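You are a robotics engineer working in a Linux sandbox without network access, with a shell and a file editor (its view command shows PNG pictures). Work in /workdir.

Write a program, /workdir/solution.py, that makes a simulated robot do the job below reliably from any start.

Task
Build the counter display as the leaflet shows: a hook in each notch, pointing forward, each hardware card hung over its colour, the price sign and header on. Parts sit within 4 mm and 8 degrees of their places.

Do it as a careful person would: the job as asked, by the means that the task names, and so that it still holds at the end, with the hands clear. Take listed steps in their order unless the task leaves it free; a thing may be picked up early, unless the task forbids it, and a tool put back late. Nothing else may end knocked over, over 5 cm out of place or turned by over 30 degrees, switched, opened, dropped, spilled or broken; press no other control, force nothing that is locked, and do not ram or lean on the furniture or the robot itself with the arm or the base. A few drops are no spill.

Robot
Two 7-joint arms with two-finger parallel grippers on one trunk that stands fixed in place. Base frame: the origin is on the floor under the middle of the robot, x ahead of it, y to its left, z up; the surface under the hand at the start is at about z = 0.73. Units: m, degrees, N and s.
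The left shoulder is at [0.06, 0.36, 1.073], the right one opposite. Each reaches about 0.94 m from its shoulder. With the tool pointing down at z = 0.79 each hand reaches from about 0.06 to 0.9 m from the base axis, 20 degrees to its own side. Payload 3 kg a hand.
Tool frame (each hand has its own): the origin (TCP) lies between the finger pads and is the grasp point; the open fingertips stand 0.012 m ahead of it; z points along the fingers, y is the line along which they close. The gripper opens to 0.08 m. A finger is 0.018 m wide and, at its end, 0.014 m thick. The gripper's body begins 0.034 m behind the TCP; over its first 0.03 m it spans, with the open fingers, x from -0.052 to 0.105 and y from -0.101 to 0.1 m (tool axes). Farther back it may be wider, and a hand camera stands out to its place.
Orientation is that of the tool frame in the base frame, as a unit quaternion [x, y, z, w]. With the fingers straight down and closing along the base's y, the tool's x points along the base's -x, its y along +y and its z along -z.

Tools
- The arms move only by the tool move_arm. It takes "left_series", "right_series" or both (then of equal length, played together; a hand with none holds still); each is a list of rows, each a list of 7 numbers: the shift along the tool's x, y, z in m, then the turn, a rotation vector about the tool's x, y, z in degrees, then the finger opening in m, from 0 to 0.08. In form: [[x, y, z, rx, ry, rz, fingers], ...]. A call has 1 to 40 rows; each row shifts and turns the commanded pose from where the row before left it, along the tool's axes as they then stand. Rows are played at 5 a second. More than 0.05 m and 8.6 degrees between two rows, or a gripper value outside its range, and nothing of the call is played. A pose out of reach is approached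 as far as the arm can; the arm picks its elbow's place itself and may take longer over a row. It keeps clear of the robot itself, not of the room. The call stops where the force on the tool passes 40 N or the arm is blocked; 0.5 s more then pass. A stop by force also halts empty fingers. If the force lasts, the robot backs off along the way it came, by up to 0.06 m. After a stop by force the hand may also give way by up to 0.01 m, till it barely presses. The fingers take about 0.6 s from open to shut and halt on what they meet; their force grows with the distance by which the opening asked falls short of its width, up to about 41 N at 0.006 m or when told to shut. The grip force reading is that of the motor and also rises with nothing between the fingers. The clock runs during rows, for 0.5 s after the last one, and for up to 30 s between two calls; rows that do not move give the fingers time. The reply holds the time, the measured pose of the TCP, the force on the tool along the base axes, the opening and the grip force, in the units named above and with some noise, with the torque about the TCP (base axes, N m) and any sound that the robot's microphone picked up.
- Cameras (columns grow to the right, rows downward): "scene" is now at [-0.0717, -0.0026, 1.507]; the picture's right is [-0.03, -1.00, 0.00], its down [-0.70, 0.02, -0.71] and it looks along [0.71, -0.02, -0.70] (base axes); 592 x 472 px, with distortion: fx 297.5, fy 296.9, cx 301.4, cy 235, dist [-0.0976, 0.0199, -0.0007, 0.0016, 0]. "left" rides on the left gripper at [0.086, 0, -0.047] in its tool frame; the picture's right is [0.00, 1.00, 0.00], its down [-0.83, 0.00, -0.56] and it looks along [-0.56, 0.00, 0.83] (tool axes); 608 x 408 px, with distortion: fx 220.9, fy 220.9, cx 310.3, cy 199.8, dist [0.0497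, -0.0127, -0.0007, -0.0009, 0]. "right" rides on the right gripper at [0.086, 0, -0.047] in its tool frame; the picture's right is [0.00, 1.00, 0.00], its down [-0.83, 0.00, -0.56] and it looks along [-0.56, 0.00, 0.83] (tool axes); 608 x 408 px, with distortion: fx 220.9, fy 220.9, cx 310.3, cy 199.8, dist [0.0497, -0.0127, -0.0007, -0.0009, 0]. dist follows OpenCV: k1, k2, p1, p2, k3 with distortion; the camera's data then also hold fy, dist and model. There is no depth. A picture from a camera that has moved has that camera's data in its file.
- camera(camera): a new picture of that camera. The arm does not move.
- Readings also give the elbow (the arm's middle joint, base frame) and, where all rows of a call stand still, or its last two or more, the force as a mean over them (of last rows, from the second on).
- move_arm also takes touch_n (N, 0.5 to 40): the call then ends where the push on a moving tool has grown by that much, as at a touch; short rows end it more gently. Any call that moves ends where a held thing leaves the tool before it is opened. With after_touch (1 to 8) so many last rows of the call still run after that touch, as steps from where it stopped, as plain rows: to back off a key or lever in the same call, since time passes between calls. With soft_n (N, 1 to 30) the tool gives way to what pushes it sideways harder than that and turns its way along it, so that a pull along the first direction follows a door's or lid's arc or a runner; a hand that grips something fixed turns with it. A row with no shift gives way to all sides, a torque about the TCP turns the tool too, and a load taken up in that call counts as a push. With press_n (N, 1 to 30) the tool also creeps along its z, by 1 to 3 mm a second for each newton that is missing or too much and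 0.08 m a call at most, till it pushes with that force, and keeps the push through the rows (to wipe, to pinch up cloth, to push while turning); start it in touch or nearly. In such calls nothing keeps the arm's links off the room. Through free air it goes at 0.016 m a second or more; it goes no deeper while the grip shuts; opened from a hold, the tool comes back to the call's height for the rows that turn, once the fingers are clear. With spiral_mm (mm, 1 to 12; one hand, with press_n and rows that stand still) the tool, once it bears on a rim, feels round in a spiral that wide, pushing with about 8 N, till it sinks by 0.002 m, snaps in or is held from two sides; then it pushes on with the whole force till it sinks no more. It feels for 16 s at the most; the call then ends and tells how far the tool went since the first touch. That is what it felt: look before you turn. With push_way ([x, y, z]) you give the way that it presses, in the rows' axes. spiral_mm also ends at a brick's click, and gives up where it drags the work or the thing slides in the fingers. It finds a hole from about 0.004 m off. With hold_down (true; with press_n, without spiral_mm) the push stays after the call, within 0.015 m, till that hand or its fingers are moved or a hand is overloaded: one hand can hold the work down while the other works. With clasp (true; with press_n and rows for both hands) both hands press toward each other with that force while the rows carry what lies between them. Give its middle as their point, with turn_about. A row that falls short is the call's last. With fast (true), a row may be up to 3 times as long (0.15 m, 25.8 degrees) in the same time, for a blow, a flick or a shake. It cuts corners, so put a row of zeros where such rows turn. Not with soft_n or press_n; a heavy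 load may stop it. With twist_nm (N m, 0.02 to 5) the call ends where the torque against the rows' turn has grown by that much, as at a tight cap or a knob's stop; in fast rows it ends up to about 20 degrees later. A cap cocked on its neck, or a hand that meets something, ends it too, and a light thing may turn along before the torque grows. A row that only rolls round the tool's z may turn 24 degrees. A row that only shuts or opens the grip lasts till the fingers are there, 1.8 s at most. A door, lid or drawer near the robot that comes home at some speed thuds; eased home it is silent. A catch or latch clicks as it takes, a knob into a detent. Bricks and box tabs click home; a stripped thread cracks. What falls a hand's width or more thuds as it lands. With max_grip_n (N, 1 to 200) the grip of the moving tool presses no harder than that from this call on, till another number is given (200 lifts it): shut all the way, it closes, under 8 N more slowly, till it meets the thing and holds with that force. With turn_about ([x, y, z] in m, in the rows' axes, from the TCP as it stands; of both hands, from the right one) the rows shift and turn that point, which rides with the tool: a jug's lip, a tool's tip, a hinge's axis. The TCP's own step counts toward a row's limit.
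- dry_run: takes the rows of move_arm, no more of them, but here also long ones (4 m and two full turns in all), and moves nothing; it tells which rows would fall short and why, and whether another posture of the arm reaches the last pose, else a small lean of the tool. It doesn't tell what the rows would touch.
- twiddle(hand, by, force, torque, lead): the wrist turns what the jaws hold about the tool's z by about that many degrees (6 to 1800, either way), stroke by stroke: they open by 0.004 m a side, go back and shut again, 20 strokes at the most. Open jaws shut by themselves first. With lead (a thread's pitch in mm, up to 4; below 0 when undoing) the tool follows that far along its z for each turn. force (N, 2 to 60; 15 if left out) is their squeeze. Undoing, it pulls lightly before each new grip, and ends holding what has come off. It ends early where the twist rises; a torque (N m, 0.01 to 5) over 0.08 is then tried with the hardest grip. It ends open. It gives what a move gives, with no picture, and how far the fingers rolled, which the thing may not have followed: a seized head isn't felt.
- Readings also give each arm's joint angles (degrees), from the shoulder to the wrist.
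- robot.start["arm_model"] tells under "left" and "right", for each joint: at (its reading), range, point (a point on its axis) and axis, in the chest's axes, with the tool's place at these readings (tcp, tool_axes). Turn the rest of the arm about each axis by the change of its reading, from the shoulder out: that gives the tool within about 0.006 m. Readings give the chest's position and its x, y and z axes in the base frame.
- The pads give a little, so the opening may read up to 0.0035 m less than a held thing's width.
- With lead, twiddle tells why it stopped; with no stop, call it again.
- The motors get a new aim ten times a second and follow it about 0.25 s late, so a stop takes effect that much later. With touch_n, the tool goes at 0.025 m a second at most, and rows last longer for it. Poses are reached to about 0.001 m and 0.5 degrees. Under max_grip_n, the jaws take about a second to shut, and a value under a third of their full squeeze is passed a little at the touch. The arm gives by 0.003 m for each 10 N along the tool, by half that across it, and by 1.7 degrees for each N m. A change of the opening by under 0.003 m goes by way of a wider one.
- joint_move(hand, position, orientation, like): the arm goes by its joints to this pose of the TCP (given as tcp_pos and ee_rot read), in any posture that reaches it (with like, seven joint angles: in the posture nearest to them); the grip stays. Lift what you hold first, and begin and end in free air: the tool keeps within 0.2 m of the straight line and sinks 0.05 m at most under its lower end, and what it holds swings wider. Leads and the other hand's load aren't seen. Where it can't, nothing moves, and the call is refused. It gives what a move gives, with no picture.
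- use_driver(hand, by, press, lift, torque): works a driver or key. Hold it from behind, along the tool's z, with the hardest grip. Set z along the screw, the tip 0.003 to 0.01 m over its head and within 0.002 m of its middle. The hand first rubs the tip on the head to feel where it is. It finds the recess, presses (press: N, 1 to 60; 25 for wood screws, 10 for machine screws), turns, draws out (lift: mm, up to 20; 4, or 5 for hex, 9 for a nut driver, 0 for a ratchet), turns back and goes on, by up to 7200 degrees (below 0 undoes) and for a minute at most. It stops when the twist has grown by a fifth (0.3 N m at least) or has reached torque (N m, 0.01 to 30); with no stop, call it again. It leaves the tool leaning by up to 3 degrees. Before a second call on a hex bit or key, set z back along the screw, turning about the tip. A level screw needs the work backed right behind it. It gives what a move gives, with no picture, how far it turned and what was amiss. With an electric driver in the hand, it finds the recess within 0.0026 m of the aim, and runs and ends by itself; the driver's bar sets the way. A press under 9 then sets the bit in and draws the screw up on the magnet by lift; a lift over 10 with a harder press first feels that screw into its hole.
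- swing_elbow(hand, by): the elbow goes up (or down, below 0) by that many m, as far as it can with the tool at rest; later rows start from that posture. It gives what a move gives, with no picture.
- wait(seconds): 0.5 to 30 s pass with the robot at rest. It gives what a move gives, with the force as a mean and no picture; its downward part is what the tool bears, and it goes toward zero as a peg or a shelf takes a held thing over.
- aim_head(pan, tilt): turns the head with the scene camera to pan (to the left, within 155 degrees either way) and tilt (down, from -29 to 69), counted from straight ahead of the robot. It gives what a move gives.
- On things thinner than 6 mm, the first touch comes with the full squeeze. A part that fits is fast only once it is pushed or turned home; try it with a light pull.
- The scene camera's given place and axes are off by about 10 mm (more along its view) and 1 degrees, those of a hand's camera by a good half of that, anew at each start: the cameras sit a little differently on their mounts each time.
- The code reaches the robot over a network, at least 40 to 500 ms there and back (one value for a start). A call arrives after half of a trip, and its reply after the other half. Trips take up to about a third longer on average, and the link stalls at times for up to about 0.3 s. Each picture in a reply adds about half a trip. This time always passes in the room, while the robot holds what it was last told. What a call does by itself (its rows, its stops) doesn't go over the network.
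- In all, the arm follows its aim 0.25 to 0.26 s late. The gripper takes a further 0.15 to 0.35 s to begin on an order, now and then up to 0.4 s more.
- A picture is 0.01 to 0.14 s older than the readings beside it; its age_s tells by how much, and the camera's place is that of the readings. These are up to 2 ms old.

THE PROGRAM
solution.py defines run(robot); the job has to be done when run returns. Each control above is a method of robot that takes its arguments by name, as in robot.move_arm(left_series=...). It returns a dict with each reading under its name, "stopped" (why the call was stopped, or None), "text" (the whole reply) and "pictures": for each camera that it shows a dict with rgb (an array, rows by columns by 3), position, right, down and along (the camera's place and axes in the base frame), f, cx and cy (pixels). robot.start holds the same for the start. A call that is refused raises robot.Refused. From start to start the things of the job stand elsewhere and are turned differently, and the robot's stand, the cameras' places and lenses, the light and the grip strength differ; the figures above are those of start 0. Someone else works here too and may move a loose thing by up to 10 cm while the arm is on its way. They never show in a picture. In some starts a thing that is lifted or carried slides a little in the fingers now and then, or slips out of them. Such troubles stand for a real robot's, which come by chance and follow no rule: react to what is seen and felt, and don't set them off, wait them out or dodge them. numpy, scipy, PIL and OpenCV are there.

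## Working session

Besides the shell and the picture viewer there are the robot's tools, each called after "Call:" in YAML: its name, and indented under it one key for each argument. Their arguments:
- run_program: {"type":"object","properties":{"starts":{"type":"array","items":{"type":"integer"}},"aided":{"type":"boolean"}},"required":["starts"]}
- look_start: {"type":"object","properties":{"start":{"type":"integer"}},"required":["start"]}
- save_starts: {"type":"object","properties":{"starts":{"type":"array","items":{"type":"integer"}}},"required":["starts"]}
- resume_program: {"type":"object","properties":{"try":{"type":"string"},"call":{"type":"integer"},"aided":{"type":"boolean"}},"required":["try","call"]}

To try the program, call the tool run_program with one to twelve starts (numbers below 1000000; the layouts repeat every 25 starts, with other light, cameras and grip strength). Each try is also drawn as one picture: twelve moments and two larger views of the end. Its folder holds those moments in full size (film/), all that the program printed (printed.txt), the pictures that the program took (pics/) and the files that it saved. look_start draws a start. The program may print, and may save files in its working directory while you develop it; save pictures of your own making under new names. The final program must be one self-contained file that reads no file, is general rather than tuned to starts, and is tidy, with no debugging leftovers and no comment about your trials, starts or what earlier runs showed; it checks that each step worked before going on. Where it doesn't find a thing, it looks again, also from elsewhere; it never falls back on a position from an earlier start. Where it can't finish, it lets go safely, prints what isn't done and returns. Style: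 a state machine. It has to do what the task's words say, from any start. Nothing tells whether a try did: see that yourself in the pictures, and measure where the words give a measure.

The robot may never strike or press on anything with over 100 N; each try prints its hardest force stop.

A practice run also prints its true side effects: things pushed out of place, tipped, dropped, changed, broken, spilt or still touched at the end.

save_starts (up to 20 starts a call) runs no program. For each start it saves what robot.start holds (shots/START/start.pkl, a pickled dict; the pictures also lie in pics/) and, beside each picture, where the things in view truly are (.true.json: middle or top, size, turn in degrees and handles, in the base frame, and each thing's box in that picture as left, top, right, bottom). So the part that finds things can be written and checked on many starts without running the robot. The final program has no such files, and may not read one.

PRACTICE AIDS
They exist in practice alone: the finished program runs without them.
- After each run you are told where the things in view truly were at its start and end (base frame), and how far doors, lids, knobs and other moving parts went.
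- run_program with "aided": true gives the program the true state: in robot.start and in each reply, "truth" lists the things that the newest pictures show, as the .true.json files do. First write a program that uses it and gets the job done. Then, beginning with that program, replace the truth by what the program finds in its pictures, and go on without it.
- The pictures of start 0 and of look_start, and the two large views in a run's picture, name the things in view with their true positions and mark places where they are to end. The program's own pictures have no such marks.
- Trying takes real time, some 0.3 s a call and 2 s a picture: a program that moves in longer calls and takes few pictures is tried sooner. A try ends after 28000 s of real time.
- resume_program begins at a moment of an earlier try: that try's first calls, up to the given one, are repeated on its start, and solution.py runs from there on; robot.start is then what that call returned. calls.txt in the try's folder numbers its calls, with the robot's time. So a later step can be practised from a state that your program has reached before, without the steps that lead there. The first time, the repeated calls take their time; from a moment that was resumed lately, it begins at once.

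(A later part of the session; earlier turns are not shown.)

Call:
run_program:
  starts: [102,103,106,116,118,104,123]
  aided: true

```text
start 102: the program ran to its end; ended at 1274 s after 841 calls; force stops 0; side effects: none; picture: runs/017_start102/film.png
truly, at the start (base frame, m): display post middle [0.825, 0.11, 0.835], turned -90.0 degrees; display post middle [0.825, 0.19, 0.835], turned -90.0 degrees; display crossbar middle [0.689, -0.23, 0.759], turned 89.0 degrees; display hook middle [0.752, 0.163, 0.752], turned -147.0 degrees; display hook middle [0.592, 0.164, 0.752], turned 30.0 degrees; display hook middle [0.884, 0.246, 0.76], turned -66.0 degrees; display hook middle [0.62, 0.273, 0.752], turned -96.0 degrees; red hardware card middle [0.846, -0.149, 0.762], turned -73.0 degrees; yellow hardware card middle [0.665, -0.548, 0.747], turned 170.0 degrees; blue hardware card middle [0.57, -0.456, 0.747], turned -8.0 degrees; green hardware card middle [0.728, -0.448, 0.75], turned -75.0 degrees; price sign middle [0.625, -0.43, 0.761], turned -90.0 degrees; header sign middle [0.6, -0.13, 0.773], turned -90.0 degrees; counter display board middle [0.725, -0.13, 0.746], turned -90.0 degrees; display plinth middle [0.787, -0.13, 0.766], turned -90.0 degrees
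truly, at the end (base frame, m): display post middle [0.809, -0.28, 0.852], turned -90.0 degrees; display post middle [0.809, 0.02, 0.852], turned -90.0 degrees; display crossbar middle [0.808, -0.13, 0.919], turned 90.0 degrees; display hook middle [0.779, -0.096, 0.915], turned -90.0 degrees; display hook middle [0.779, -0.232, 0.915], turned -90.0 degrees; display hook middle [0.779, -0.028, 0.915], turned -90.0 degrees; display hook middle [0.779, -0.164, 0.915], turned -90.0 degrees; red hardware card middle [0.772, -0.028, 0.869], turned 91.0 degrees; yellow hardware card middle [0.774, -0.096, 0.87], turned 90.0 degrees; blue hardware card middle [0.774, -0.164, 0.87], turned 91.0 degrees; green hardware card middle [0.773, -0.232, 0.869], turned 91.0 degrees; price sign middle [0.748, -0.131, 0.777], turned -90.0 degrees; header sign middle [0.806, -0.131, 0.959], turned -90.0 degrees
ilt 0)
  carry #802 t=1219
    hand #806 1v trust 2.2 g/a 1.9 a 24417 e 0.86/346 d 1.1 slid [-1.  -0.  -0.2  0.   0.2 -0. ] err [ 0.7 -0.4  1.7] (yaw -90.0 tilt 0)
  watch #806 t=1224
    observer dist 237 elev 31 az 159 along-y 0.80
    hand #809 2v trust 2.2 g/a 2.2 a 36697 e 0.72/1412 d 1.0 slid [-0.7  0.3 -0.6 -0.1  0.2  0.1] err [0.3 0.  1.8] (yaw -90.0 tilt 0)
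    gauge 2v seat [-1.2 -0.1  0.   0.  -0.  -0.1] part-seat [ 0.3  0.8 47.4 -0.   0.2 -0. ] d 0.7 err [0.3 0.3 1.6] (yaw -90.0 tilt 0)
    hand #815 2v trust 2.1 g/a 1.7 a 36495 e 0.74/1390 d 1.0 slid [-0.   0.  -0.4  0.   0.   0. ] err [ 0.2 -0.4  1.7] (yaw -90.0 tilt 0)
    gauge 2v seat [-0.7  0.5 -0.1  0.  -0.  -0.6] part-seat [-0.6 -0.5 27.2  0.1 -0.2  0.7] d 0.8 err [-0.  -0.3  1.3] (yaw -90.0 tilt 0)
    touch #819 short [ 0.1 -0.6 21.1] F [0.5 1.  1. ] [ 1. -1.  7.]
    hand #821 2v trust 2.4 g/a 2.7 a 34040 e 0.74/1406 d 1.0 slid [-0.6  0.  -0.4  0.1 -0.5  0. ] err [-0.3 -0.4  1.8] (yaw -91.0 tilt 0)
    hand #821 2v trust 2.3 g/a 2.9 a 33794 e 0.74/1408 d 1.0 slid [-0.3  0.   0.1  0.   0.   0. ] err [-0.3 -0.1  1.8] (yaw -91.0 tilt 0)
    gauge 2v seat [-1.3  0.2  0.3  0.  -0.  -0.6] part-seat [ 0.7 -0.2  1.2 -0.1 -0.4  0.1] d 0.8 err [-0.3 -0.4  1.6] (yaw -91.0 tilt 0)
  true_up #821 t=1241
  verify #825 t=1251
    follow #827 header 2v trust 2.2 g/a 3.1 a 16828 e 0.71/1485 d 0.6 moved 3.2 3.9 err [1.  0.3 1.5] (yaw -90.0 tilt 4)
    gauge 2v seat [-1.6  0.8  0.2  0.  -0.  -0.4] part-seat [-2.6 -1.2  1.3 -0.1 -3.9  0.5] d 0.5 err [1.  0.2 1.8] (yaw -90.0 tilt 4)
    gauge 3v seat [-1.8  0.5  0.2  0.  -0.  -0.5] part-seat [-2.4 -0.9  1.1 -0.1 -3.9  0.5] d 0.4 err [1.1 0.2 1.5] (yaw -90.0 tilt 4)
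  inspect #831 t=1258
    follow #840 red card 4v trust 2.1 g/a 1.9 a 4825 e 0.61/1237 d 0.6 moved 2.3 0.8 err [ 0.4 -1.6  2.7] (yaw 91.0 tilt 2)
    gauge 4v seat [ 3.5 -0.2 -1.3  0.6 -7.  -0.2] part-seat [-5.  -0.5  0.2 -0.5  5.1  0.8] d 0.4 err [ 0.6 -1.   2.1] (yaw 91.0 tilt 2)
    gauge 4v seat [ 3.4  0.1 -1.5  0.  -7.  -0.2] part-seat [-3.  -0.   0.3 -0.8  5.5  0.8] d 0.4 err [ 0.7 -0.4  1.2] (yaw 90.0 tilt 2)
    gauge 4v seat [ 2.8 -0.3 -1.1  0.3 -6.2 -0.3] part-seat [-1.9 -0.3 -0.2 -0.3  4.4  0.6] d 0.4 err [ 1.2 -1.1  1.3] (yaw 91.0 tilt 2)
    gauge 4v seat [ 4.1 -0.5 -2.1 -0.6 -7.7 -0.6] part-seat [-4.2 -0.1  0.7  1.7  5.9  1.3] d 0.4 err [ 1.1 -0.9  1.9] (yaw 91.0 tilt 2)
  finish #840 t=1269
The display is built.
end t=1274 real 2418 cpu 170 mem 379 calls 841 pics 258 troubles 3

start 103: the program ran to its end; ended at 1441 s after 788 calls; force stops 0; side effects: none; picture: runs/017_start103/film.png
truly, at the start (base frame, m): display post middle [0.825, 0.21, 0.835], turned -90.0 degrees; display post middle [0.825, 0.29, 0.835], turned -90.0 degrees; display crossbar middle [0.665, -0.03, 0.76], turned -90.0 degrees; display hook middle [0.766, 0.297, 0.752], turned -172.0 degrees; display hook middle [0.664, 0.479, 0.742], turned -83.0 degrees; display hook middle [0.887, 0.476, 0.742], turned 80.0 degrees; display hook middle [0.515, 0.172, 0.738], turned -39.0 degrees; red hardware card middle [0.55, -0.371, 0.746], turned 118.0 degrees; yellow hardware card middle [0.867, -0.276, 0.747], turned 21.0 degrees; blue hardware card middle [0.665, -0.33, 0.747], turned -177.0 degrees; green hardware card middle [0.892, -0.424, 0.747], turned 155.0 degrees; price sign middle [0.625, -0.33, 0.761], turned -90.0 degrees; header sign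 middle [0.6, -0.03, 0.773], turned -90.0 degrees; counter display board middle [0.725, -0.03, 0.746], turned -90.0 degrees; display plinth middle [0.787, -0.03, 0.766], turned -90.0 degrees
truly, at the end (base frame, m): display post middle [0.809, -0.18, 0.851], turned 0.0 degrees; display post middle [0.81, 0.12, 0.851], turned -90.0 degrees; display crossbar middle [0.809, -0.029, 0.918], turned -90.0 degrees; display hook middle [0.78, -0.063, 0.915], turned -90.0 degrees; display hook middle [0.78, -0.132, 0.915], turned -90.0 degrees; display hook middle [0.78, 0.005, 0.915], turned -90.0 degrees; display hook middle [0.78, 0.073, 0.915], turned -90.0 degrees; red hardware card middle [0.775, 0.073, 0.87], turned 88.0 degrees; yellow hardware card middle [0.775, 0.005, 0.87], turned 91.0 degrees; blue hardware card middle [0.774, -0.063, 0.87], turned 90.0 degrees; green hardware card middle [0.774, -0.132, 0.87], turned 91.0 degrees; price sign middle [0.748, -0.031, 0.777], turned -90.0 degrees; header sign middle [0.808, -0.029, 0.959], turned -90.0 degrees
part-seat [ 0.3  0.8 22.4  1.6 -0.1  0.3] d 0.8 err [-0.1  0.1  1.7] (yaw -90.0 tilt 2)
  carry #752 t=1378
    hand #755 1v trust 0.6 g/a 0.5 a 22054 e 0.83/262 d 1.7 slid [-0.  -0.  -0.4 -0.2  0.4  0. ] err [-0.4  0.4  0.1] (yaw -90.0 tilt 0)
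  watch #755 t=1383
   ! slow joint_move #756 dq 59 extra 1.9 cpu 0.5 w 54
    observer dist 237 elev 31 az -178 along-y 0.85
    hand #758 2v trust 1.5 g/a 1.4 a 34941 e 0.67/1435 d 1.2 slid [-0.7 -0.  -0.1 -0.1  0.1 -0.1] err [-0.6  0.6  1. ] (yaw -90.0 tilt 0)
    gauge 2v seat [-1.   0.4 -0.5 -0.  -0.   0.2] part-seat [ 0.5  0.6 47.2 -0.  -0.1 -0.3] d 0.8 err [-0.7  0.7  1.3] (yaw -90.0 tilt 0)
    hand #764 2v trust 2.1 g/a 1.8 a 33307 e 0.71/1367 d 1.2 slid [-0.4  0.   0.6 -0.1  0.3 -0. ] err [-0.5  0.5  1.8] (yaw -90.0 tilt 0)
    gauge 2v seat [-1.4  0.7 -0.2 -0.  -0.   0. ] part-seat [ 0.   0.  24.8  0.3 -0.1 -0.1] d 0.8 err [-0.6  0.5  2.2] (yaw -90.0 tilt 0)
    touch #766 short [ 0.5  0.3 21. ] F [0.3 0.7 1.9] [ 4. -4.  1.]
    hand #768 2v trust 2.3 g/a 2.4 a 31770 e 0.73/1291 d 1.3 slid [ 0.2 -0.  -0.1 -0.1  0.1  0. ] err [-0.1  0.9  1.3] (yaw -90.0 tilt 0)
    gauge 2v seat [-0.7  0.7 -0.3 -0.  -0.  -0. ] part-seat [-0.2  0.3  1.3 -0.2 -0.2 -0. ] d 0.8 err [-0.2  0.8  1.7] (yaw -90.0 tilt 0)
  true_up #768 t=1403
  verify #772 t=1414
    follow #774 header 2v trust 2.1 g/a 3.3 a 15853 e 0.71/1451 d 0.7 moved 1.6 3.7 err [-0.3 -0.1  0.9] (yaw -90.0 tilt 4)
    gauge 2v seat [ 0.6  0.3 -1.2 -0.  -0.   0.2] part-seat [-2.8  0.9  1.8 -0.1 -3.6 -0.3] d 0.5 err [-0.4 -0.1  1.2] (yaw -90.0 tilt 4)
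   ! slow joint_move #775 dq 59 extra 2.5 cpu 0.4 w 54
    gauge 3v seat [ 0.4  0.5 -0.9 -0.  -0.   0.2] part-seat [-2.5  0.7  1.4 -0.  -3.6 -0.2] d 0.4 err [-0.4 -0.1  1.1] (yaw -90.0 tilt 4)
  inspect #778 t=1423
    gauge 4v seat [ 4.8  1.4 -1.6  0.6 -6.9  0. ] part-seat [-3.5 -0.5  0.5 -1.2  6.  -2. ] d 0.6 err [-0.8 -0.3  1.7] (yaw 88.0 tilt 2)
    gauge 4v seat [ 4.1  1.2 -1.3  0.2 -6.3 -0.4] part-seat [-2.7 -0.2 -0.1 -0.5  4.9  1.2] d 0.4 err [-0.8 -0.2  1.6] (yaw 91.0 tilt 2)
    gauge 4v seat [ 4.7  1.  -1.7  0.4 -7.3 -0.3] part-seat [-4.  -0.5  0.7 -0.9  5.4  0.2] d 0.4 err [-0.6 -0.7  1.7] (yaw 90.0 tilt 2)
    gauge 4v seat [ 5.   0.2 -1.9  1.  -7.2  0.7] part-seat [-4.3 -0.6  0.6 -0.8  5.6  0.5] d 0.4 err [-0.8 -0.7  1.3] (yaw 91.0 tilt 2)
  finish #786 t=1434
   ! slow joint_move #787 dq 55 extra 1.5 cpu 1.7 w 14
The display is built.
end t=1441 real 2502 cpu 152 mem 374 calls 788 pics 249 troubles 1

start 106: the program ran to its end; ended at 1409 s after 835 calls; force stops 0; side effects: none; picture: runs/017_start106/film.png
truly, at the start (base frame, m): display post middle [0.825, 0.11, 0.835], turned -90.0 degrees; display post middle [0.825, 0.19, 0.835], turned -90.0 degrees; display crossbar middle [0.665, -0.13, 0.76], turned -90.0 degrees; display hook middle [0.838, 0.249, 0.752], turned 139.0 degrees; display hook middle [0.632, 0.299, 0.752], turned 161.0 degrees; display hook middle [0.863, 0.136, 0.752], turned 174.0 degrees; display hook middle [0.618, 0.4, 0.742], turned 159.0 degrees; red hardware card middle [0.645, -0.361, 0.747], turned -84.0 degrees; yellow hardware card middle [0.769, -0.371, 0.747], turned -27.0 degrees; blue hardware card middle [0.69, -0.509, 0.75], turned 86.0 degrees; green hardware card middle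 [0.907, -0.47, 0.743], turned -2.0 degrees; price sign middle [0.625, -0.43, 0.761], turned -90.0 degrees; header sign middle [0.6, -0.13, 0.773], turned -90.0 degrees; counter display board middle [0.725, -0.13, 0.746], turned -90.0 degrees; display plinth middle [0.787, -0.13, 0.766], turned -90.0 degrees
truly, at the end (base frame, m): display post middle [0.809, -0.28, 0.851], turned -90.0 degrees; display post middle [0.81, 0.02, 0.851], turned -90.0 degrees; display crossbar middle [0.809, -0.13, 0.918], turned -90.0 degrees; display hook middle [0.78, -0.029, 0.915], turned -90.0 degrees; display hook middle [0.78, -0.164, 0.915], turned -90.0 degrees; display hook middle [0.78, -0.231, 0.915], turned -90.0 degrees; display hook middle [0.78, -0.097, 0.915], turned -90.0 degrees; red hardware card middle [0.774, -0.029, 0.87], turned 90.0 degrees; yellow hardware card middle [0.774, -0.097, 0.87], turned 90.0 degrees; blue hardware card middle [0.774, -0.165, 0.87], turned 90.0 degrees; green hardware card middle [0.774, -0.231, 0.87], turned 89.0 degrees; price sign middle [0.751, -0.13, 0.777], turned -90.0 degrees; header sign middle [0.807, -0.131, 0.959], turned -90.0 degrees
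4.1 a 8399 e 0.90/1015 d 1.0 moved 1.2 0.0 err [-0.   0.2  0.7] (yaw -90.0 tilt 0)
    hand #798 1v trust 3.3 g/a 2.9 a 5447 e 0.96/286 d 1.7 slid [-0.1  0.  -0.2  0.1 -0.1  0.1] err [0.6 0.7 0.7] (yaw -90.0 tilt 0)
  carry #798 t=1340
    hand #802 1v trust 2.9 g/a 2.6 a 5545 e 0.87/290 d 1.7 slid [-0.1  0.  -0.3  0.1 -0.2  0.1] err [0.  0.2 1.2] (yaw -90.0 tilt 0)
  watch #802 t=1346
    observer dist 241 elev 16 az 161 along-y 0.91
    hand #805 2v trust 2.7 g/a 2.2 a 16385 e 0.80/1227 d 1.4 slid [ 0.2  0.2 -0.7  0.  -0.3  0.1] err [-0.2 -0.1  1.6] (yaw -90.0 tilt 0)
    gauge 2v seat [-2.2  0.2  0.  -0.  -0.   0.2] part-seat [ 1.9  0.8 47.  -0.1 -0.1 -0.5] d 0.7 err [-0.1  0.1  1.5] (yaw -90.0 tilt 0)
    hand #811 2v trust 2.5 g/a 2.1 a 15540 e 0.77/1068 d 1.3 slid [ 0.6  0.  -0.2 -0.1 -0.2 -0. ] err [-0.3  0.   0.8] (yaw -89.0 tilt 0)
    gauge 2v seat [-1.8  0.3 -0.1 -0.  -0.   0.1] part-seat [ 0.3 -1.3 25.2 -0.1  0.5  0.5] d 0.7 err [-0.3  0.1  0.5] (yaw -89.0 tilt 0)
    touch #815 short [ 1.   0.1 20.6] F [ 0.6 -0.3  0.3] [-6. -3.  0.]
    hand #817 2v trust 2.5 g/a 2.5 a 12567 e 0.77/921 d 1.4 slid [ 0.5  0.  -0.3 -0.  -0.1 -0.1] err [0.5 0.1 1.1] (yaw -90.0 tilt 0)
    gauge 2v seat [-0.9  0.3 -0.2 -0.  -0.  -0. ] part-seat [ 0.3 -0.4  0.9  0.2 -0.4  0.1] d 0.7 err [ 0.5 -0.1  1.1] (yaw -90.0 tilt 0)
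  true_up #817 t=1367
  verify #821 t=1378
    follow #823 header 2v trust 1.5 g/a 2.3 a 12307 e 0.60/1565 d 1.6 moved 3.7 3.2 err [ 0.2 -1.8  2.6] (yaw -90.0 tilt 4)
    gauge 2v seat [-1.4 -0.1  0.5 -0.  -0.  -0.1] part-seat [-1.6 -0.6  1.3 -0.1 -3.2  0.1] d 0.6 err [ 0.2 -0.7  2.2] (yaw -90.0 tilt 4)
  inspect #823 t=1378
   ! slow joint_move #824 dq 96 extra 1.4 cpu 0.6 w 14
    follow #833 price sign 4v trust 1.8 g/a 3.4 a 2857 e 0.66/567 d 0.8 moved 4.7 8.8 err [-0.8  0.2  0.9] (yaw -90.0 tilt 9)
    gauge 4v seat [ 3.9  0.6 -2.   1.  -6.9  0.3] part-seat [-3.4 -0.7  0.9 -0.2  5.2  0.1] d 0.5 err [-0.3  0.   1.5] (yaw 90.0 tilt 2)
    gauge 4v seat [ 4.   0.8 -1.9  1.6 -6.9  0.1] part-seat [-3.8 -1.8  0.1  0.7  5.8 -0.1] d 0.4 err [-0.7 -0.9  0.8] (yaw 90.0 tilt 3)
    gauge 4v seat [ 4.7 -0.1 -2.3 -0.2 -7.7 -0.9] part-seat [-4.2 -0.3  0.7  0.7  6.2  0.8] d 0.4 err [-0.5 -0.2  0.9] (yaw 90.0 tilt 2)
    gauge 4v seat [ 4.6  1.  -2.8 -0.4 -7.9 -0.6] part-seat [-4.4  0.   0.8  0.6  7.2  0.1] d 0.4 err [-0.8 -0.8  0.5] (yaw 89.0 tilt 2)
  finish #833 t=1400
The display is built.
end t=1408 real 2456 cpu 158 mem 375 calls 835 pics 242 troubles 1

start 116: the program ran to its end; ended at 1189 s after 746 calls; force stops 0; side effects: none; picture: runs/017_start116/film.png
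truly, at the start (base frame, m): display post middle [0.825, 0.16, 0.835], turned -90.0 degrees; display post middle [0.825, 0.24, 0.835], turned -90.0 degrees; display crossbar middle [0.665, -0.08, 0.76], turned -90.0 degrees; display hook middle [0.803, 0.193, 0.752], turned 85.0 degrees; display hook middle [0.721, 0.341, 0.752], turned 88.0 degrees; display hook middle [0.63, 0.17, 0.752], turned -177.0 degrees; display hook middle [0.607, 0.269, 0.752], turned 124.0 degrees; red hardware card middle [0.898, -0.197, 0.746], turned -64.0 degrees; yellow hardware card middle [0.854, -0.478, 0.747], turned 162.0 degrees; blue hardware card middle [0.641, -0.475, 0.747], turned 91.0 degrees; green hardware card middle [0.884, -0.257, 0.747], turned -62.0 degrees; price sign middle [0.625, -0.38, 0.761], turned -90.0 degrees; header sign middle [0.6, -0.08, 0.773], turned -90.0 degrees; counter display board middle [0.725, -0.08, 0.746], turned -90.0 degrees; display plinth middle [0.787, -0.08, 0.766], turned -90.0 degrees
truly, at the end (base frame, m): display post middle [0.809, -0.23, 0.852], turned -90.0 degrees; display post middle [0.809, 0.07, 0.852], turned -180.0 degrees; display crossbar middle [0.809, -0.08, 0.919], turned -90.0 degrees; display hook middle [0.779, 0.021, 0.915], turned -90.0 degrees; display hook middle [0.779, -0.047, 0.915], turned -90.0 degrees; display hook middle [0.779, -0.182, 0.915], turned -90.0 degrees; display hook middle [0.779, -0.115, 0.915], turned -90.0 degrees; red hardware card middle [0.775, 0.021, 0.87], turned 90.0 degrees; yellow hardware card middle [0.774, -0.047, 0.87], turned 87.0 degrees; blue hardware card middle [0.774, -0.115, 0.87], turned 89.0 degrees; green hardware card middle [0.775, -0.182, 0.87],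 turned 90.0 degrees; price sign middle [0.748, -0.08, 0.777], turned 90.0 degrees; header sign middle [0.807, -0.081, 0.959], turned -90.0 degrees
a 9174 e 0.78/199 d 1.1 slid [ 2.3  0.   1.   0.1 -0.9  0.1] err [ 0.3 -0.6 -1.5] (yaw -90.0 tilt 0)
  watch #716 t=1139
    observer dist 242 elev 16 az -179 along-y 0.96
    hand #719 2v trust 1.4 g/a 1.0 a 21004 e 0.73/1109 d 1.0 slid [-2.2 -0.2  0.9  0.1 -0.   0.2] err [0.5 2.1 0.7] (yaw -90.0 tilt 0)
    hand #719 2v trust 1.5 g/a 1.1 a 20930 e 0.74/1106 d 1.0 slid [ 0.2 -0.  -0.1 -0.  -0.  -0. ] err [0.5 1.9 0.6] (yaw -90.0 tilt 0)
    gauge 2v seat [-0.4  1.3  0.1  0.  -0.   0.1] part-seat [ 0.2  0.8 48.5  0.1  0.1 -0.4] d 0.7 err [0.5 1.1 0.5] (yaw -90.0 tilt 0)
    hand #722 2v trust 1.3 g/a 1.0 a 17417 e 0.72/1018 d 1.0 slid [ 0.8 -0.  -1.   0.   0.1  0. ] err [-0.1  0.1  1.1] (yaw -90.0 tilt 0)
    gauge 2v seat [ 0.2  0.8 -0.1  0.  -0.  -0. ] part-seat [-1.1 -0.8 26.  -0.1  0.1  0.3] d 0.7 err [-0.2  0.1  0.9] (yaw -90.0 tilt 0)
    touch #726 short [-0.1 -1.1 20.9] F [ 0.1 -0.6  1.4] [-2.  2.  3.]
    hand #728 2v trust 1.8 g/a 1.5 a 16757 e 0.72/1025 d 1.0 slid [ 0.2 -0.  -0.3  0.   0.2 -0. ] err [-0.2 -0.7  0.6] (yaw -90.0 tilt 0)
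    gauge 2v seat [-0.1  0.3  0.   0.  -0.  -0.1] part-seat [ 0.3 -0.8  0.7 -0.1 -0.1  0.1] d 0.8 err [-0.2 -0.6  0.7] (yaw -90.0 tilt 0)
  true_up #728 t=1155
    touch #729 short [-2.3  0.6 -0.9] F [-2.9  0.4 -0.1] [ 2. 17.  4.]
  verify #732 t=1165
    follow #734 header 2v trust 1.4 g/a 2.8 a 19805 e 0.58/1338 d 0.7 moved 3.7 0.9 err [1.  2.8 0.4] (yaw -90.0 tilt 4)
    gauge 2v seat [-1.3  1.4  0.8  0.  -0.   0.1] part-seat [-1.1  1.1 -0.3  0.3  0.   0.4] d 0.6 err [1.3 2.5 0.5] (yaw -90.0 tilt 4)
  inspect #734 t=1165
    follow #745 red card 4v trust 1.7 g/a 1.4 a 5472 e 0.63/1346 d 0.6 moved 2.2 0.1 err [-0.7 -0.2  0.8] (yaw 90.0 tilt 1)
    follow #745 green card 4v trust 1.0 g/a 0.6 a 6178 e 0.64/1590 d 0.5 moved 0.7 0.7 err [-0.4 -1.1  0.8] (yaw 90.0 tilt 2)
    gauge 4v seat [ 3.4  0.1 -1.7  0.1 -6.8 -1.3] part-seat [-2.9 -0.7  0.2 -0.1  5.4  0.6] d 0.4 err [-0.7 -0.5  0.7] (yaw 90.0 tilt 1)
    gauge 4v seat [ 3.   0.3 -1.4  1.5 -6.3  0.1] part-seat [-2.8 -1.  -0.3 -3.8  4.9 -3.2] d 0.4 err [-0.1 -0.7  0.7] (yaw 87.0 tilt 2)
    gauge 4v seat [ 2.9 -1.1 -1.2 -0.8 -6.1 -0.7] part-seat [-3.   0.4 -0.1 -0.1  4.2 -0.7] d 0.4 err [-0.6 -0.6  0.9] (yaw 89.0 tilt 2)
    gauge 4v seat [ 2.7  0.5 -1.   1.3 -5.7  0.5] part-seat [-1.7 -0.8 -0.5 -2.2  3.9 -0.3] d 0.4 err [-0.5 -1.2  1. ] (yaw 90.0 tilt 2)
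  finish #745 t=1184
The display is built.
end t=1189 real 2190 cpu 142 mem 379 calls 746 pics 226 troubles 2

start 118: the program ran to its end; ended at 1612 s after 849 calls; force stops 0; side effects: none; picture: runs/017_start118/film.png
truly, at the start (base frame, m): display post middle [0.825, 0.11, 0.835], turned -90.0 degrees; display post middle [0.825, 0.19, 0.835], turned -90.0 degrees; display crossbar middle [0.659, -0.193, 0.76], turned -95.0 degrees; display hook middle [0.702, 0.216, 0.752], turned -80.0 degrees; display hook middle [0.936, 0.199, 0.738], turned 96.0 degrees; display hook middle [0.82, 0.273, 0.752], turned 47.0 degrees; display hook middle [0.527, 0.124, 0.738], turned -73.0 degrees; red hardware card middle [0.74, -0.534, 0.747], turned -62.0 degrees; yellow hardware card middle [0.901, -0.531, 0.744], turned 180.0 degrees; blue hardware card middle [0.528, -0.244, 0.738], turned 117.0 degrees; green hardware card middle [0.762, -0.384, 0.747], turned -1.0 degrees; price sign middle [0.625, -0.43, 0.761], turned -90.0 degrees; header sign middle [0.602, -0.098, 0.773], turned 88.0 degrees; counter display board middle [0.725, -0.13, 0.746], turned -90.0 degrees; display plinth middle [0.787, -0.13, 0.766], turned -90.0 degrees
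truly, at the end (base frame, m): display post middle [0.809, 0.019, 0.852], turned -90.0 degrees; display post middle [0.809, -0.28, 0.852], turned -90.0 degrees; display crossbar middle [0.808, -0.131, 0.918], turned -90.0 degrees; display hook middle [0.779, -0.165, 0.915], turned -90.0 degrees; display hook middle [0.779, -0.029, 0.915], turned -90.0 degrees; display hook middle [0.779, -0.096, 0.915], turned -90.0 degrees; display hook middle [0.779, -0.232, 0.915], turned -90.0 degrees; red hardware card middle [0.772, -0.029, 0.869], turned 89.0 degrees; yellow hardware card middle [0.773, -0.097, 0.869], turned 91.0 degrees; blue hardware card middle [0.772, -0.165, 0.869], turned 91.0 degrees; green hardware card middle [0.774, -0.232, 0.87], turned 92.0 degrees; price sign middle [0.748, -0.13, 0.777], turned -90.0 degrees; header sign middle [0.806, -0.131, 0.959], turned 90.0 degrees
ilt 1)
    hand #819 2v trust 2.8 g/a 2.2 a 20883 e 0.82/1185 d 1.3 slid [-0. -0. -0. -0. -0.  0.] err [-0.3 -0.1  0.6] (yaw 90.0 tilt 1)
    gauge 2v seat [-1.2 -0.3 -0.2 -0.  -0.   0.1] part-seat [ 0.4 -0.7 49.3  0.9  0.  -0.2] d 0.8 err [-0.4 -0.1  0.5] (yaw 90.0 tilt 1)
    hand #825 2v trust 2.3 g/a 2.7 a 21455 e 0.74/1182 d 1.3 slid [ 0.3 -0.  -0.2  0.  -0.   0. ] err [-0.2 -0.8  1.1] (yaw 90.0 tilt 0)
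    gauge 2v seat [-1.3 -0.4 -0.3 -0.  -0.   0.2] part-seat [-0.5 -1.1 26.1 -0.1  0.1  0. ] d 0.8 err [-0.3 -0.6  1.1] (yaw 90.0 tilt 0)
    touch #829 short [-0.5  1.6 20.4] F [0.3 0.3 0.2] [ 1. -2.  0.]
    hand #831 2v trust 2.1 g/a 3.0 a 20967 e 0.71/1248 d 1.3 slid [ 0.3  0.  -0.7  0.1 -0.   0. ] err [ 0.  -0.6  1. ] (yaw 90.0 tilt 0)
    gauge 2v seat [-1.1 -0.2 -0.1 -0.  -0.   0.2] part-seat [-0.4  0.8  0.7  0.  -0.4 -0.1] d 0.8 err [ 0.  -0.5  0.9] (yaw 90.0 tilt 0)
  true_up #831 t=1571
    touch #832 short [-3.4 -0.5 -0.7] F [-2.  -0.7 -0.9] [-1. 15.  1.]
  verify #835 t=1583
    follow #837 header 2v trust 1.5 g/a 2.8 a 21265 e 0.60/1613 d 0.9 moved 1.6 0.4 err [ 1.8 -0.1  0.5] (yaw 90.0 tilt 4)
    gauge 2v seat [-1.6 -0.1  0.3 -0.  -0.   0.3] part-seat [-1.2 -0.2  0.5  0.2 -0.4  0.2] d 0.5 err [ 1.7 -0.5  1.2] (yaw 90.0 tilt 4)
  inspect #837 t=1583
   ! slow joint_move #838 dq 85 extra 2.1 cpu 0.4 w 14
    follow #848 price sign 4v trust 2.2 g/a 3.6 a 2001 e 0.73/558 d 0.8 moved 1.6 2.1 err [ 0.2 -0.1 -0.1] (yaw -90.0 tilt 0)
    follow #848 red card 4v trust 2.0 g/a 1.6 a 6739 e 0.64/1467 d 0.5 moved 3.3 0.8 err [-0.3  0.5  1.8] (yaw 89.0 tilt 2)
    follow #848 yellow card 4v trust 1.9 g/a 1.4 a 6138 e 0.66/1463 d 0.6 moved 3.2 1.7 err [ 0.1 -0.1  1.5] (yaw 91.0 tilt 2)
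    follow #848 header 4v trust 2.4 g/a 2.2 a 57425 e 0.75/3050 d 0.4 moved 1.6 2.4 err [ 0.2 -0.2  1.6] (yaw 90.0 tilt 4)
    gauge 4v seat [ 2.4  0.5 -0.8  0.7 -5.5  0.3] part-seat [-4.1 -0.3 -1.1  0.   4.3 -1.3] d 0.4 err [-0.1  0.1  1.7] (yaw 89.0 tilt 2)
    gauge 4v seat [ 2.7  1.  -0.9  1.2 -6.   0.3] part-seat [-3.5 -1.1 -0.8 -0.3  4.7  0.4] d 0.4 err [-0.1 -0.2  1.9] (yaw 91.0 tilt 2)
    gauge 4v seat [ 3.   1.4 -1.1  2.2 -6.5  0.3] part-seat [-4.2 -2.3 -0.3 -0.3  5.  -0.3] d 0.4 err [ 0.3 -1.   2. ] (yaw 91.0 tilt 2)
    gauge 4v seat [ 5.7 -0.7 -1.4 -1.5 -5.9 -0.7] part-seat [-5.4  0.5 -0.   2.6  4.7  2.3] d 0.4 err [-0.3 -1.3  1. ] (yaw 92.0 tilt 1)
  finish #848 t=1606
The display is built.
end t=1612 real 2782 cpu 183 mem 379 calls 849 pics 251 troubles 0

start 104: the program ran to its end; ended at 1215 s after 792 calls; force stops 0; side effects: none; picture: runs/017_start104/film.png
truly, at the start (base frame, m): display post middle [0.825, 0.21, 0.835], turned -90.0 degrees; display post middle [0.825, 0.29, 0.835], turned -90.0 degrees; display crossbar middle [0.669, -0.142, 0.758], turned -88.0 degrees; display hook middle [0.728, 0.237, 0.752], turned 28.0 degrees; display hook middle [0.561, 0.203, 0.752], turned -25.0 degrees; display hook middle [0.934, 0.297, 0.742], turned 139.0 degrees; display hook middle [0.735, 0.174, 0.752], turned 86.0 degrees; red hardware card middle [0.859, -0.247, 0.747], turned 35.0 degrees; yellow hardware card middle [0.79, -0.33, 0.75], turned 30.0 degrees; blue hardware card middle [0.81, -0.48, 0.744], turned 40.0 degrees; green hardware card middle [0.542, -0.327, 0.744], turned 80.0 degrees; price sign middle [0.625, -0.33, 0.761], turned -90.0 degrees; header sign middle [0.599, -0.062, 0.773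], turned 89.0 degrees; counter display board middle [0.725, -0.03, 0.746], turned -90.0 degrees; display plinth middle [0.787, -0.03, 0.766], turned -90.0 degrees
truly, at the end (base frame, m): display post middle [0.809, 0.12, 0.852], turned -90.0 degrees; display post middle [0.809, -0.18, 0.852], turned 0.0 degrees; display crossbar middle [0.809, -0.031, 0.918], turned -90.0 degrees; display hook middle [0.78, 0.002, 0.916], turned -90.0 degrees; display hook middle [0.78, -0.065, 0.916], turned -90.0 degrees; display hook middle [0.779, -0.132, 0.916], turned -90.0 degrees; display hook middle [0.78, 0.072, 0.916], turned -90.0 degrees; red hardware card middle [0.774, 0.072, 0.87], turned 90.0 degrees; yellow hardware card middle [0.774, 0.003, 0.87], turned 87.0 degrees; blue hardware card middle [0.774, -0.065, 0.87], turned 90.0 degrees; green hardware card middle [0.774, -0.132, 0.87], turned 92.0 degrees; price sign middle [0.748, -0.031, 0.777], turned -90.0 degrees; header sign middle [0.807, -0.03, 0.959], turned 90.0 degrees
 0.4  1. ] (yaw 89.0 tilt 0)
    hand #754 1v trust 3.1 g/a 4.0 a 7294 e 0.86/714 d 1.0 slid [-0.2  0.  -0.1  0.  -0.2 -0. ] err [0.2 0.9 0.8] (yaw 89.0 tilt 0)
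  carry #754 t=1159
    hand #758 1v trust 2.2 g/a 3.5 a 7292 e 0.72/716 d 1.1 slid [-0.4  0.  -0.3 -0.  -0.1 -0. ] err [0.3 0.5 1.1] (yaw 90.0 tilt 0)
  watch #758 t=1164
    observer dist 235 elev 31 az -161 along-y 0.81
    hand #761 2v trust 2.0 g/a 3.1 a 21057 e 0.68/1937 d 1.0 slid [-0.1  0.  -0.3 -0.1 -0.2 -0.1] err [-0.7  0.4  1.1] (yaw 90.0 tilt 0)
    gauge 2v seat [-1.8  0.8 -0.4  0.  -0.   0. ] part-seat [ 1.3 -1.1 46.8  0.2  0.1 -0.1] d 0.7 err [-0.8 -0.1  1.1] (yaw 90.0 tilt 0)
    hand #767 2v trust 2.0 g/a 3.3 a 19120 e 0.69/1848 d 1.0 slid [-0.5  0.   0.1 -0.  -0.   0.1] err [-0.1  0.2  0.9] (yaw 90.0 tilt 0)
    gauge 2v seat [-1.1  0.9 -0.4  0.  -0.  -0.2] part-seat [-0.7 -0.3 25.7 -0.   0.2  0.1] d 0.7 err [-0.1 -0.   1. ] (yaw 90.0 tilt 0)
    touch #771 short [ 0.7  0.7 20.6] F [ 0.8 -1.3  1.3] [ 4. -4.  3.]
    hand #773 2v trust 2.3 g/a 3.3 a 17117 e 0.73/1735 d 1.0 slid [ 0.1  0.  -0.2  0.1 -0.1  0. ] err [-0.3  0.1  1.2] (yaw 90.0 tilt 0)
    gauge 2v seat [-0.7  0.7 -0.3  0.  -0.  -0.1] part-seat [ 0.6  0.8  0.9 -0.1 -0.2  0.1] d 0.7 err [-0.3 -0.2  1.3] (yaw 90.0 tilt 0)
  true_up #773 t=1183
  verify #777 t=1192
    follow #779 header 2v trust 1.1 g/a 2.3 a 13582 e 0.54/1760 d 0.9 moved 1.6 1.2 err [3.  0.9 1.3] (yaw 90.0 tilt 2)
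    gauge 2v seat [ 0.5  0.5  0.2  0.  -0.   0. ] part-seat [-0.1  1.2  0.5 -0.1 -0.1 -0.3] d 0.5 err [3.1 0.9 1.4] (yaw 90.0 tilt 2)
  inspect #779 t=1192
    follow #790 red card 4v trust 0.9 g/a 1.2 a 2237 e 0.48/829 d 0.9 moved 0.8 0.8 err [-1.  -1.5  2.7] (yaw 90.0 tilt 2)
    follow #790 header 4v trust 2.2 g/a 3.2 a 75677 e 0.72/3328 d 0.4 moved 3.4 2.1 err [-0.1  0.   0.9] (yaw 90.0 tilt 2)
    gauge 4v seat [ 3.4  0.7 -1.   0.2 -5.1  0.1] part-seat [-3.4 -1.2  0.7 -0.4  4.3  0.1] d 0.7 err [-1.  -1.2  2.7] (yaw 90.0 tilt 2)
    gauge 4v seat [ 2.8 -0.8 -0.9  0.1 -4.9 -0.9] part-seat [-3.1 -0.8 -0.5 -0.7  2.6 -1.5] d 0.5 err [-1.4 -1.1  1.6] (yaw 87.0 tilt 2)
    gauge 4v seat [ 3.5 -0.6 -1.5 -0.4 -6.3 -0.6] part-seat [-2.3  0.3  0.4 -0.5  4.1  0.7] d 0.5 err [-0.2  0.1  2. ] (yaw 90.0 tilt 2)
    gauge 4v seat [ 2.7 -0.3 -0.7 -0.1 -5.1  1.3] part-seat [-2.2  0.1  0.1  0.8  3.1  0.7] d 0.5 err [-0.9 -0.9  2.5] (yaw 92.0 tilt 2)
  finish #790 t=1207
The display is built.
end t=1214 real 2336 cpu 155 mem 378 calls 792 pics 241 troubles 0

start 123: the program ran to its end; ended at 1373 s after 742 calls; force stops 0; side effects: none; picture: runs/017_start123/film.png
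truly, at the start (base frame, m): display post middle [0.825, 0.16, 0.835], turned -90.0 degrees; display post middle [0.825, 0.24, 0.835], turned -90.0 degrees; display crossbar middle [0.886, -0.093, 0.752], turned -90.0 degrees; display hook middle [0.833, 0.297, 0.752], turned 86.0 degrees; display hook middle [0.602, 0.169, 0.752], turned 148.0 degrees; display hook middle [0.685, 0.13, 0.752], turned 76.0 degrees; display hook middle [0.651, 0.319, 0.752], turned -42.0 degrees; red hardware card middle [0.867, -0.356, 0.747], turned -163.0 degrees; yellow hardware card middle [0.849, -0.475, 0.747], turned -26.0 degrees; blue hardware card middle [0.675, -0.173, 0.748], turned -107.0 degrees; green hardware card middle [0.758, -0.465, 0.747], turned 28.0 degrees; price sign middle [0.625, -0.38, 0.761], turned -90.0 degrees; header sign middle [0.6, -0.08, 0.773], turned -90.0 degrees; counter display board middle [0.725, -0.08, 0.746], turned -90.0 degrees; display plinth middle [0.787, -0.08, 0.766], turned -90.0 degrees
truly, at the end (base frame, m): display post middle [0.809, -0.23, 0.851], turned 0.0 degrees; display post middle [0.809, 0.07, 0.852], turned -90.0 degrees; display crossbar middle [0.809, -0.081, 0.918], turned -90.0 degrees; display hook middle [0.779, 0.021, 0.916], turned -90.0 degrees; display hook middle [0.78, -0.182, 0.916], turned -90.0 degrees; display hook middle [0.779, -0.114, 0.916], turned -90.0 degrees; display hook middle [0.779, -0.047, 0.916], turned -90.0 degrees; red hardware card middle [0.774, 0.021, 0.87], turned 90.0 degrees; yellow hardware card middle [0.774, -0.047, 0.87], turned 90.0 degrees; blue hardware card middle [0.773, -0.114, 0.87], turned 89.0 degrees; green hardware card middle [0.774, -0.182, 0.87],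 turned 90.0 degrees; price sign middle [0.748, -0.081, 0.777], turned -90.0 degrees; header sign middle [0.807, -0.081, 0.959], turned -90.0 degrees
observer dist 242 elev 16 az 179 along-y 0.96
    hand #711 2v trust 1.3 g/a 1.0 a 20039 e 0.72/2165 d 1.0 slid [-0.8 -0.1  2.3 -0.1  0.7 -0.2] err [-0.1  0.4  1. ] (yaw -90.0 tilt 1)
    hand #711 2v trust 1.3 g/a 1.0 a 20035 e 0.72/2159 d 1.0 slid [-0.2  0.  -0.  -0.   0.  -0. ] err [-0.1  0.3  0.9] (yaw -90.0 tilt 1)
    gauge 2v seat [-1.9 -0.8  0.3 -0.  -0.   0.5] part-seat [ 0.8  0.9 45.4  0.7  0.  -0.2] d 0.7 err [-0.1  0.3  1. ] (yaw -90.0 tilt 1)
    hand #717 2v trust 1.5 g/a 1.3 a 19171 e 0.68/2126 d 1.0 slid [-0.3 -0.  -0.2  0.  -0.1  0.1] err [-0.3 -0.3  0.8] (yaw -90.0 tilt 0)
    gauge 2v seat [-1.4 -1.  -0.3 -0.  -0.   0.6] part-seat [ 0.2 -0.2 25.7 -0.1  0.2 -0.4] d 0.7 err [-0.2  0.   0.6] (yaw -90.0 tilt 0)
    touch #721 short [ 0.9  1.  20.8] F [-0.4  1.   0.7] [-4.  3. -1.]
    hand #723 2v trust 1.9 g/a 2.0 a 18114 e 0.67/2072 d 1.0 slid [ 0.7 -0.  -0.6  0.  -0.1  0. ] err [-0.5  0.1  1.5] (yaw -89.0 tilt 0)
    gauge 2v seat [ 1.   0.6  0.1 -0.  -0.  -0. ] part-seat [-1.5 -1.   0.7  0.1 -0.1  0.7] d 0.7 err [-0.5 -0.3  1. ] (yaw -89.0 tilt 0)
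  true_up #723 t=1321
    touch #724 short [-2.5  0.1 -0.4] F [-2.6  0.9 -0.8] [-9. 11. -6.]
  verify #727 t=1332
    follow #729 header 2v trust 1.6 g/a 2.5 a 14719 e 0.63/2067 d 0.7 moved 5.4 2.7 err [ 1.  -1.3  3.2] (yaw -90.0 tilt 3)
    gauge 2v seat [-1.3 -1.3  1.4 -0.  -0.   0.4] part-seat [-1.8 -0.1  1.2  0.1 -2.7 -0.1] d 0.3 err [ 1.  -1.3  2.9] (yaw -90.0 tilt 3)
  inspect #729 t=1332
   ! slow joint_move #730 dq 75 extra 1.8 cpu 0.6 w 14
    follow #741 green card 4v trust 0.8 g/a 0.8 a 4195 e 0.55/1101 d 0.6 moved 1.0 0.8 err [ 0.4 -0.6  1.2] (yaw 90.0 tilt 2)
    follow #741 header 4v trust 2.4 g/a 2.8 a 45022 e 0.75/3085 d 0.5 moved 1.6 0.1 err [ 0.6 -0.6  1.5] (yaw -90.0 tilt 3)
    gauge 4v seat [ 3.1 -0.1 -0.9  1.1 -5.   0.2] part-seat [-1.7 -0.5 -0.4 -1.3  3.6 -1.1] d 0.4 err [ 1.3 -0.4  1.5] (yaw 90.0 tilt 2)
    gauge 4v seat [ 3.9 -1.  -1.3 -0.4 -6.2 -0.2] part-seat [-3.4  0.5  0.   0.2  4.6  0. ] d 0.4 err [ 0.5 -0.3  1.3] (yaw 90.0 tilt 2)
    gauge 4v seat [ 3.8  0.3 -1.3  0.6 -5.8  0. ] part-seat [-3.4 -0.5 -0.1 -0.6  4.2 -0.7] d 0.4 err [ 1.3 -1.   1.1] (yaw 89.0 tilt 2)
    gauge 4v seat [ 2.2 -0.5 -0.3 -0.2 -5.6  0.2] part-seat [-1.6  0.1 -1.2  1.   4.1 -1.3] d 0.5 err [ 0.7 -1.2  1.3] (yaw 90.0 tilt 2)
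  finish #741 t=1366
   ! slow joint_move #742 dq 127 extra 1.7 cpu 1.8 w 14
The display is built.
end t=1373 real 2390 cpu 140 mem 378 calls 742 pics 228 troubles 0
```

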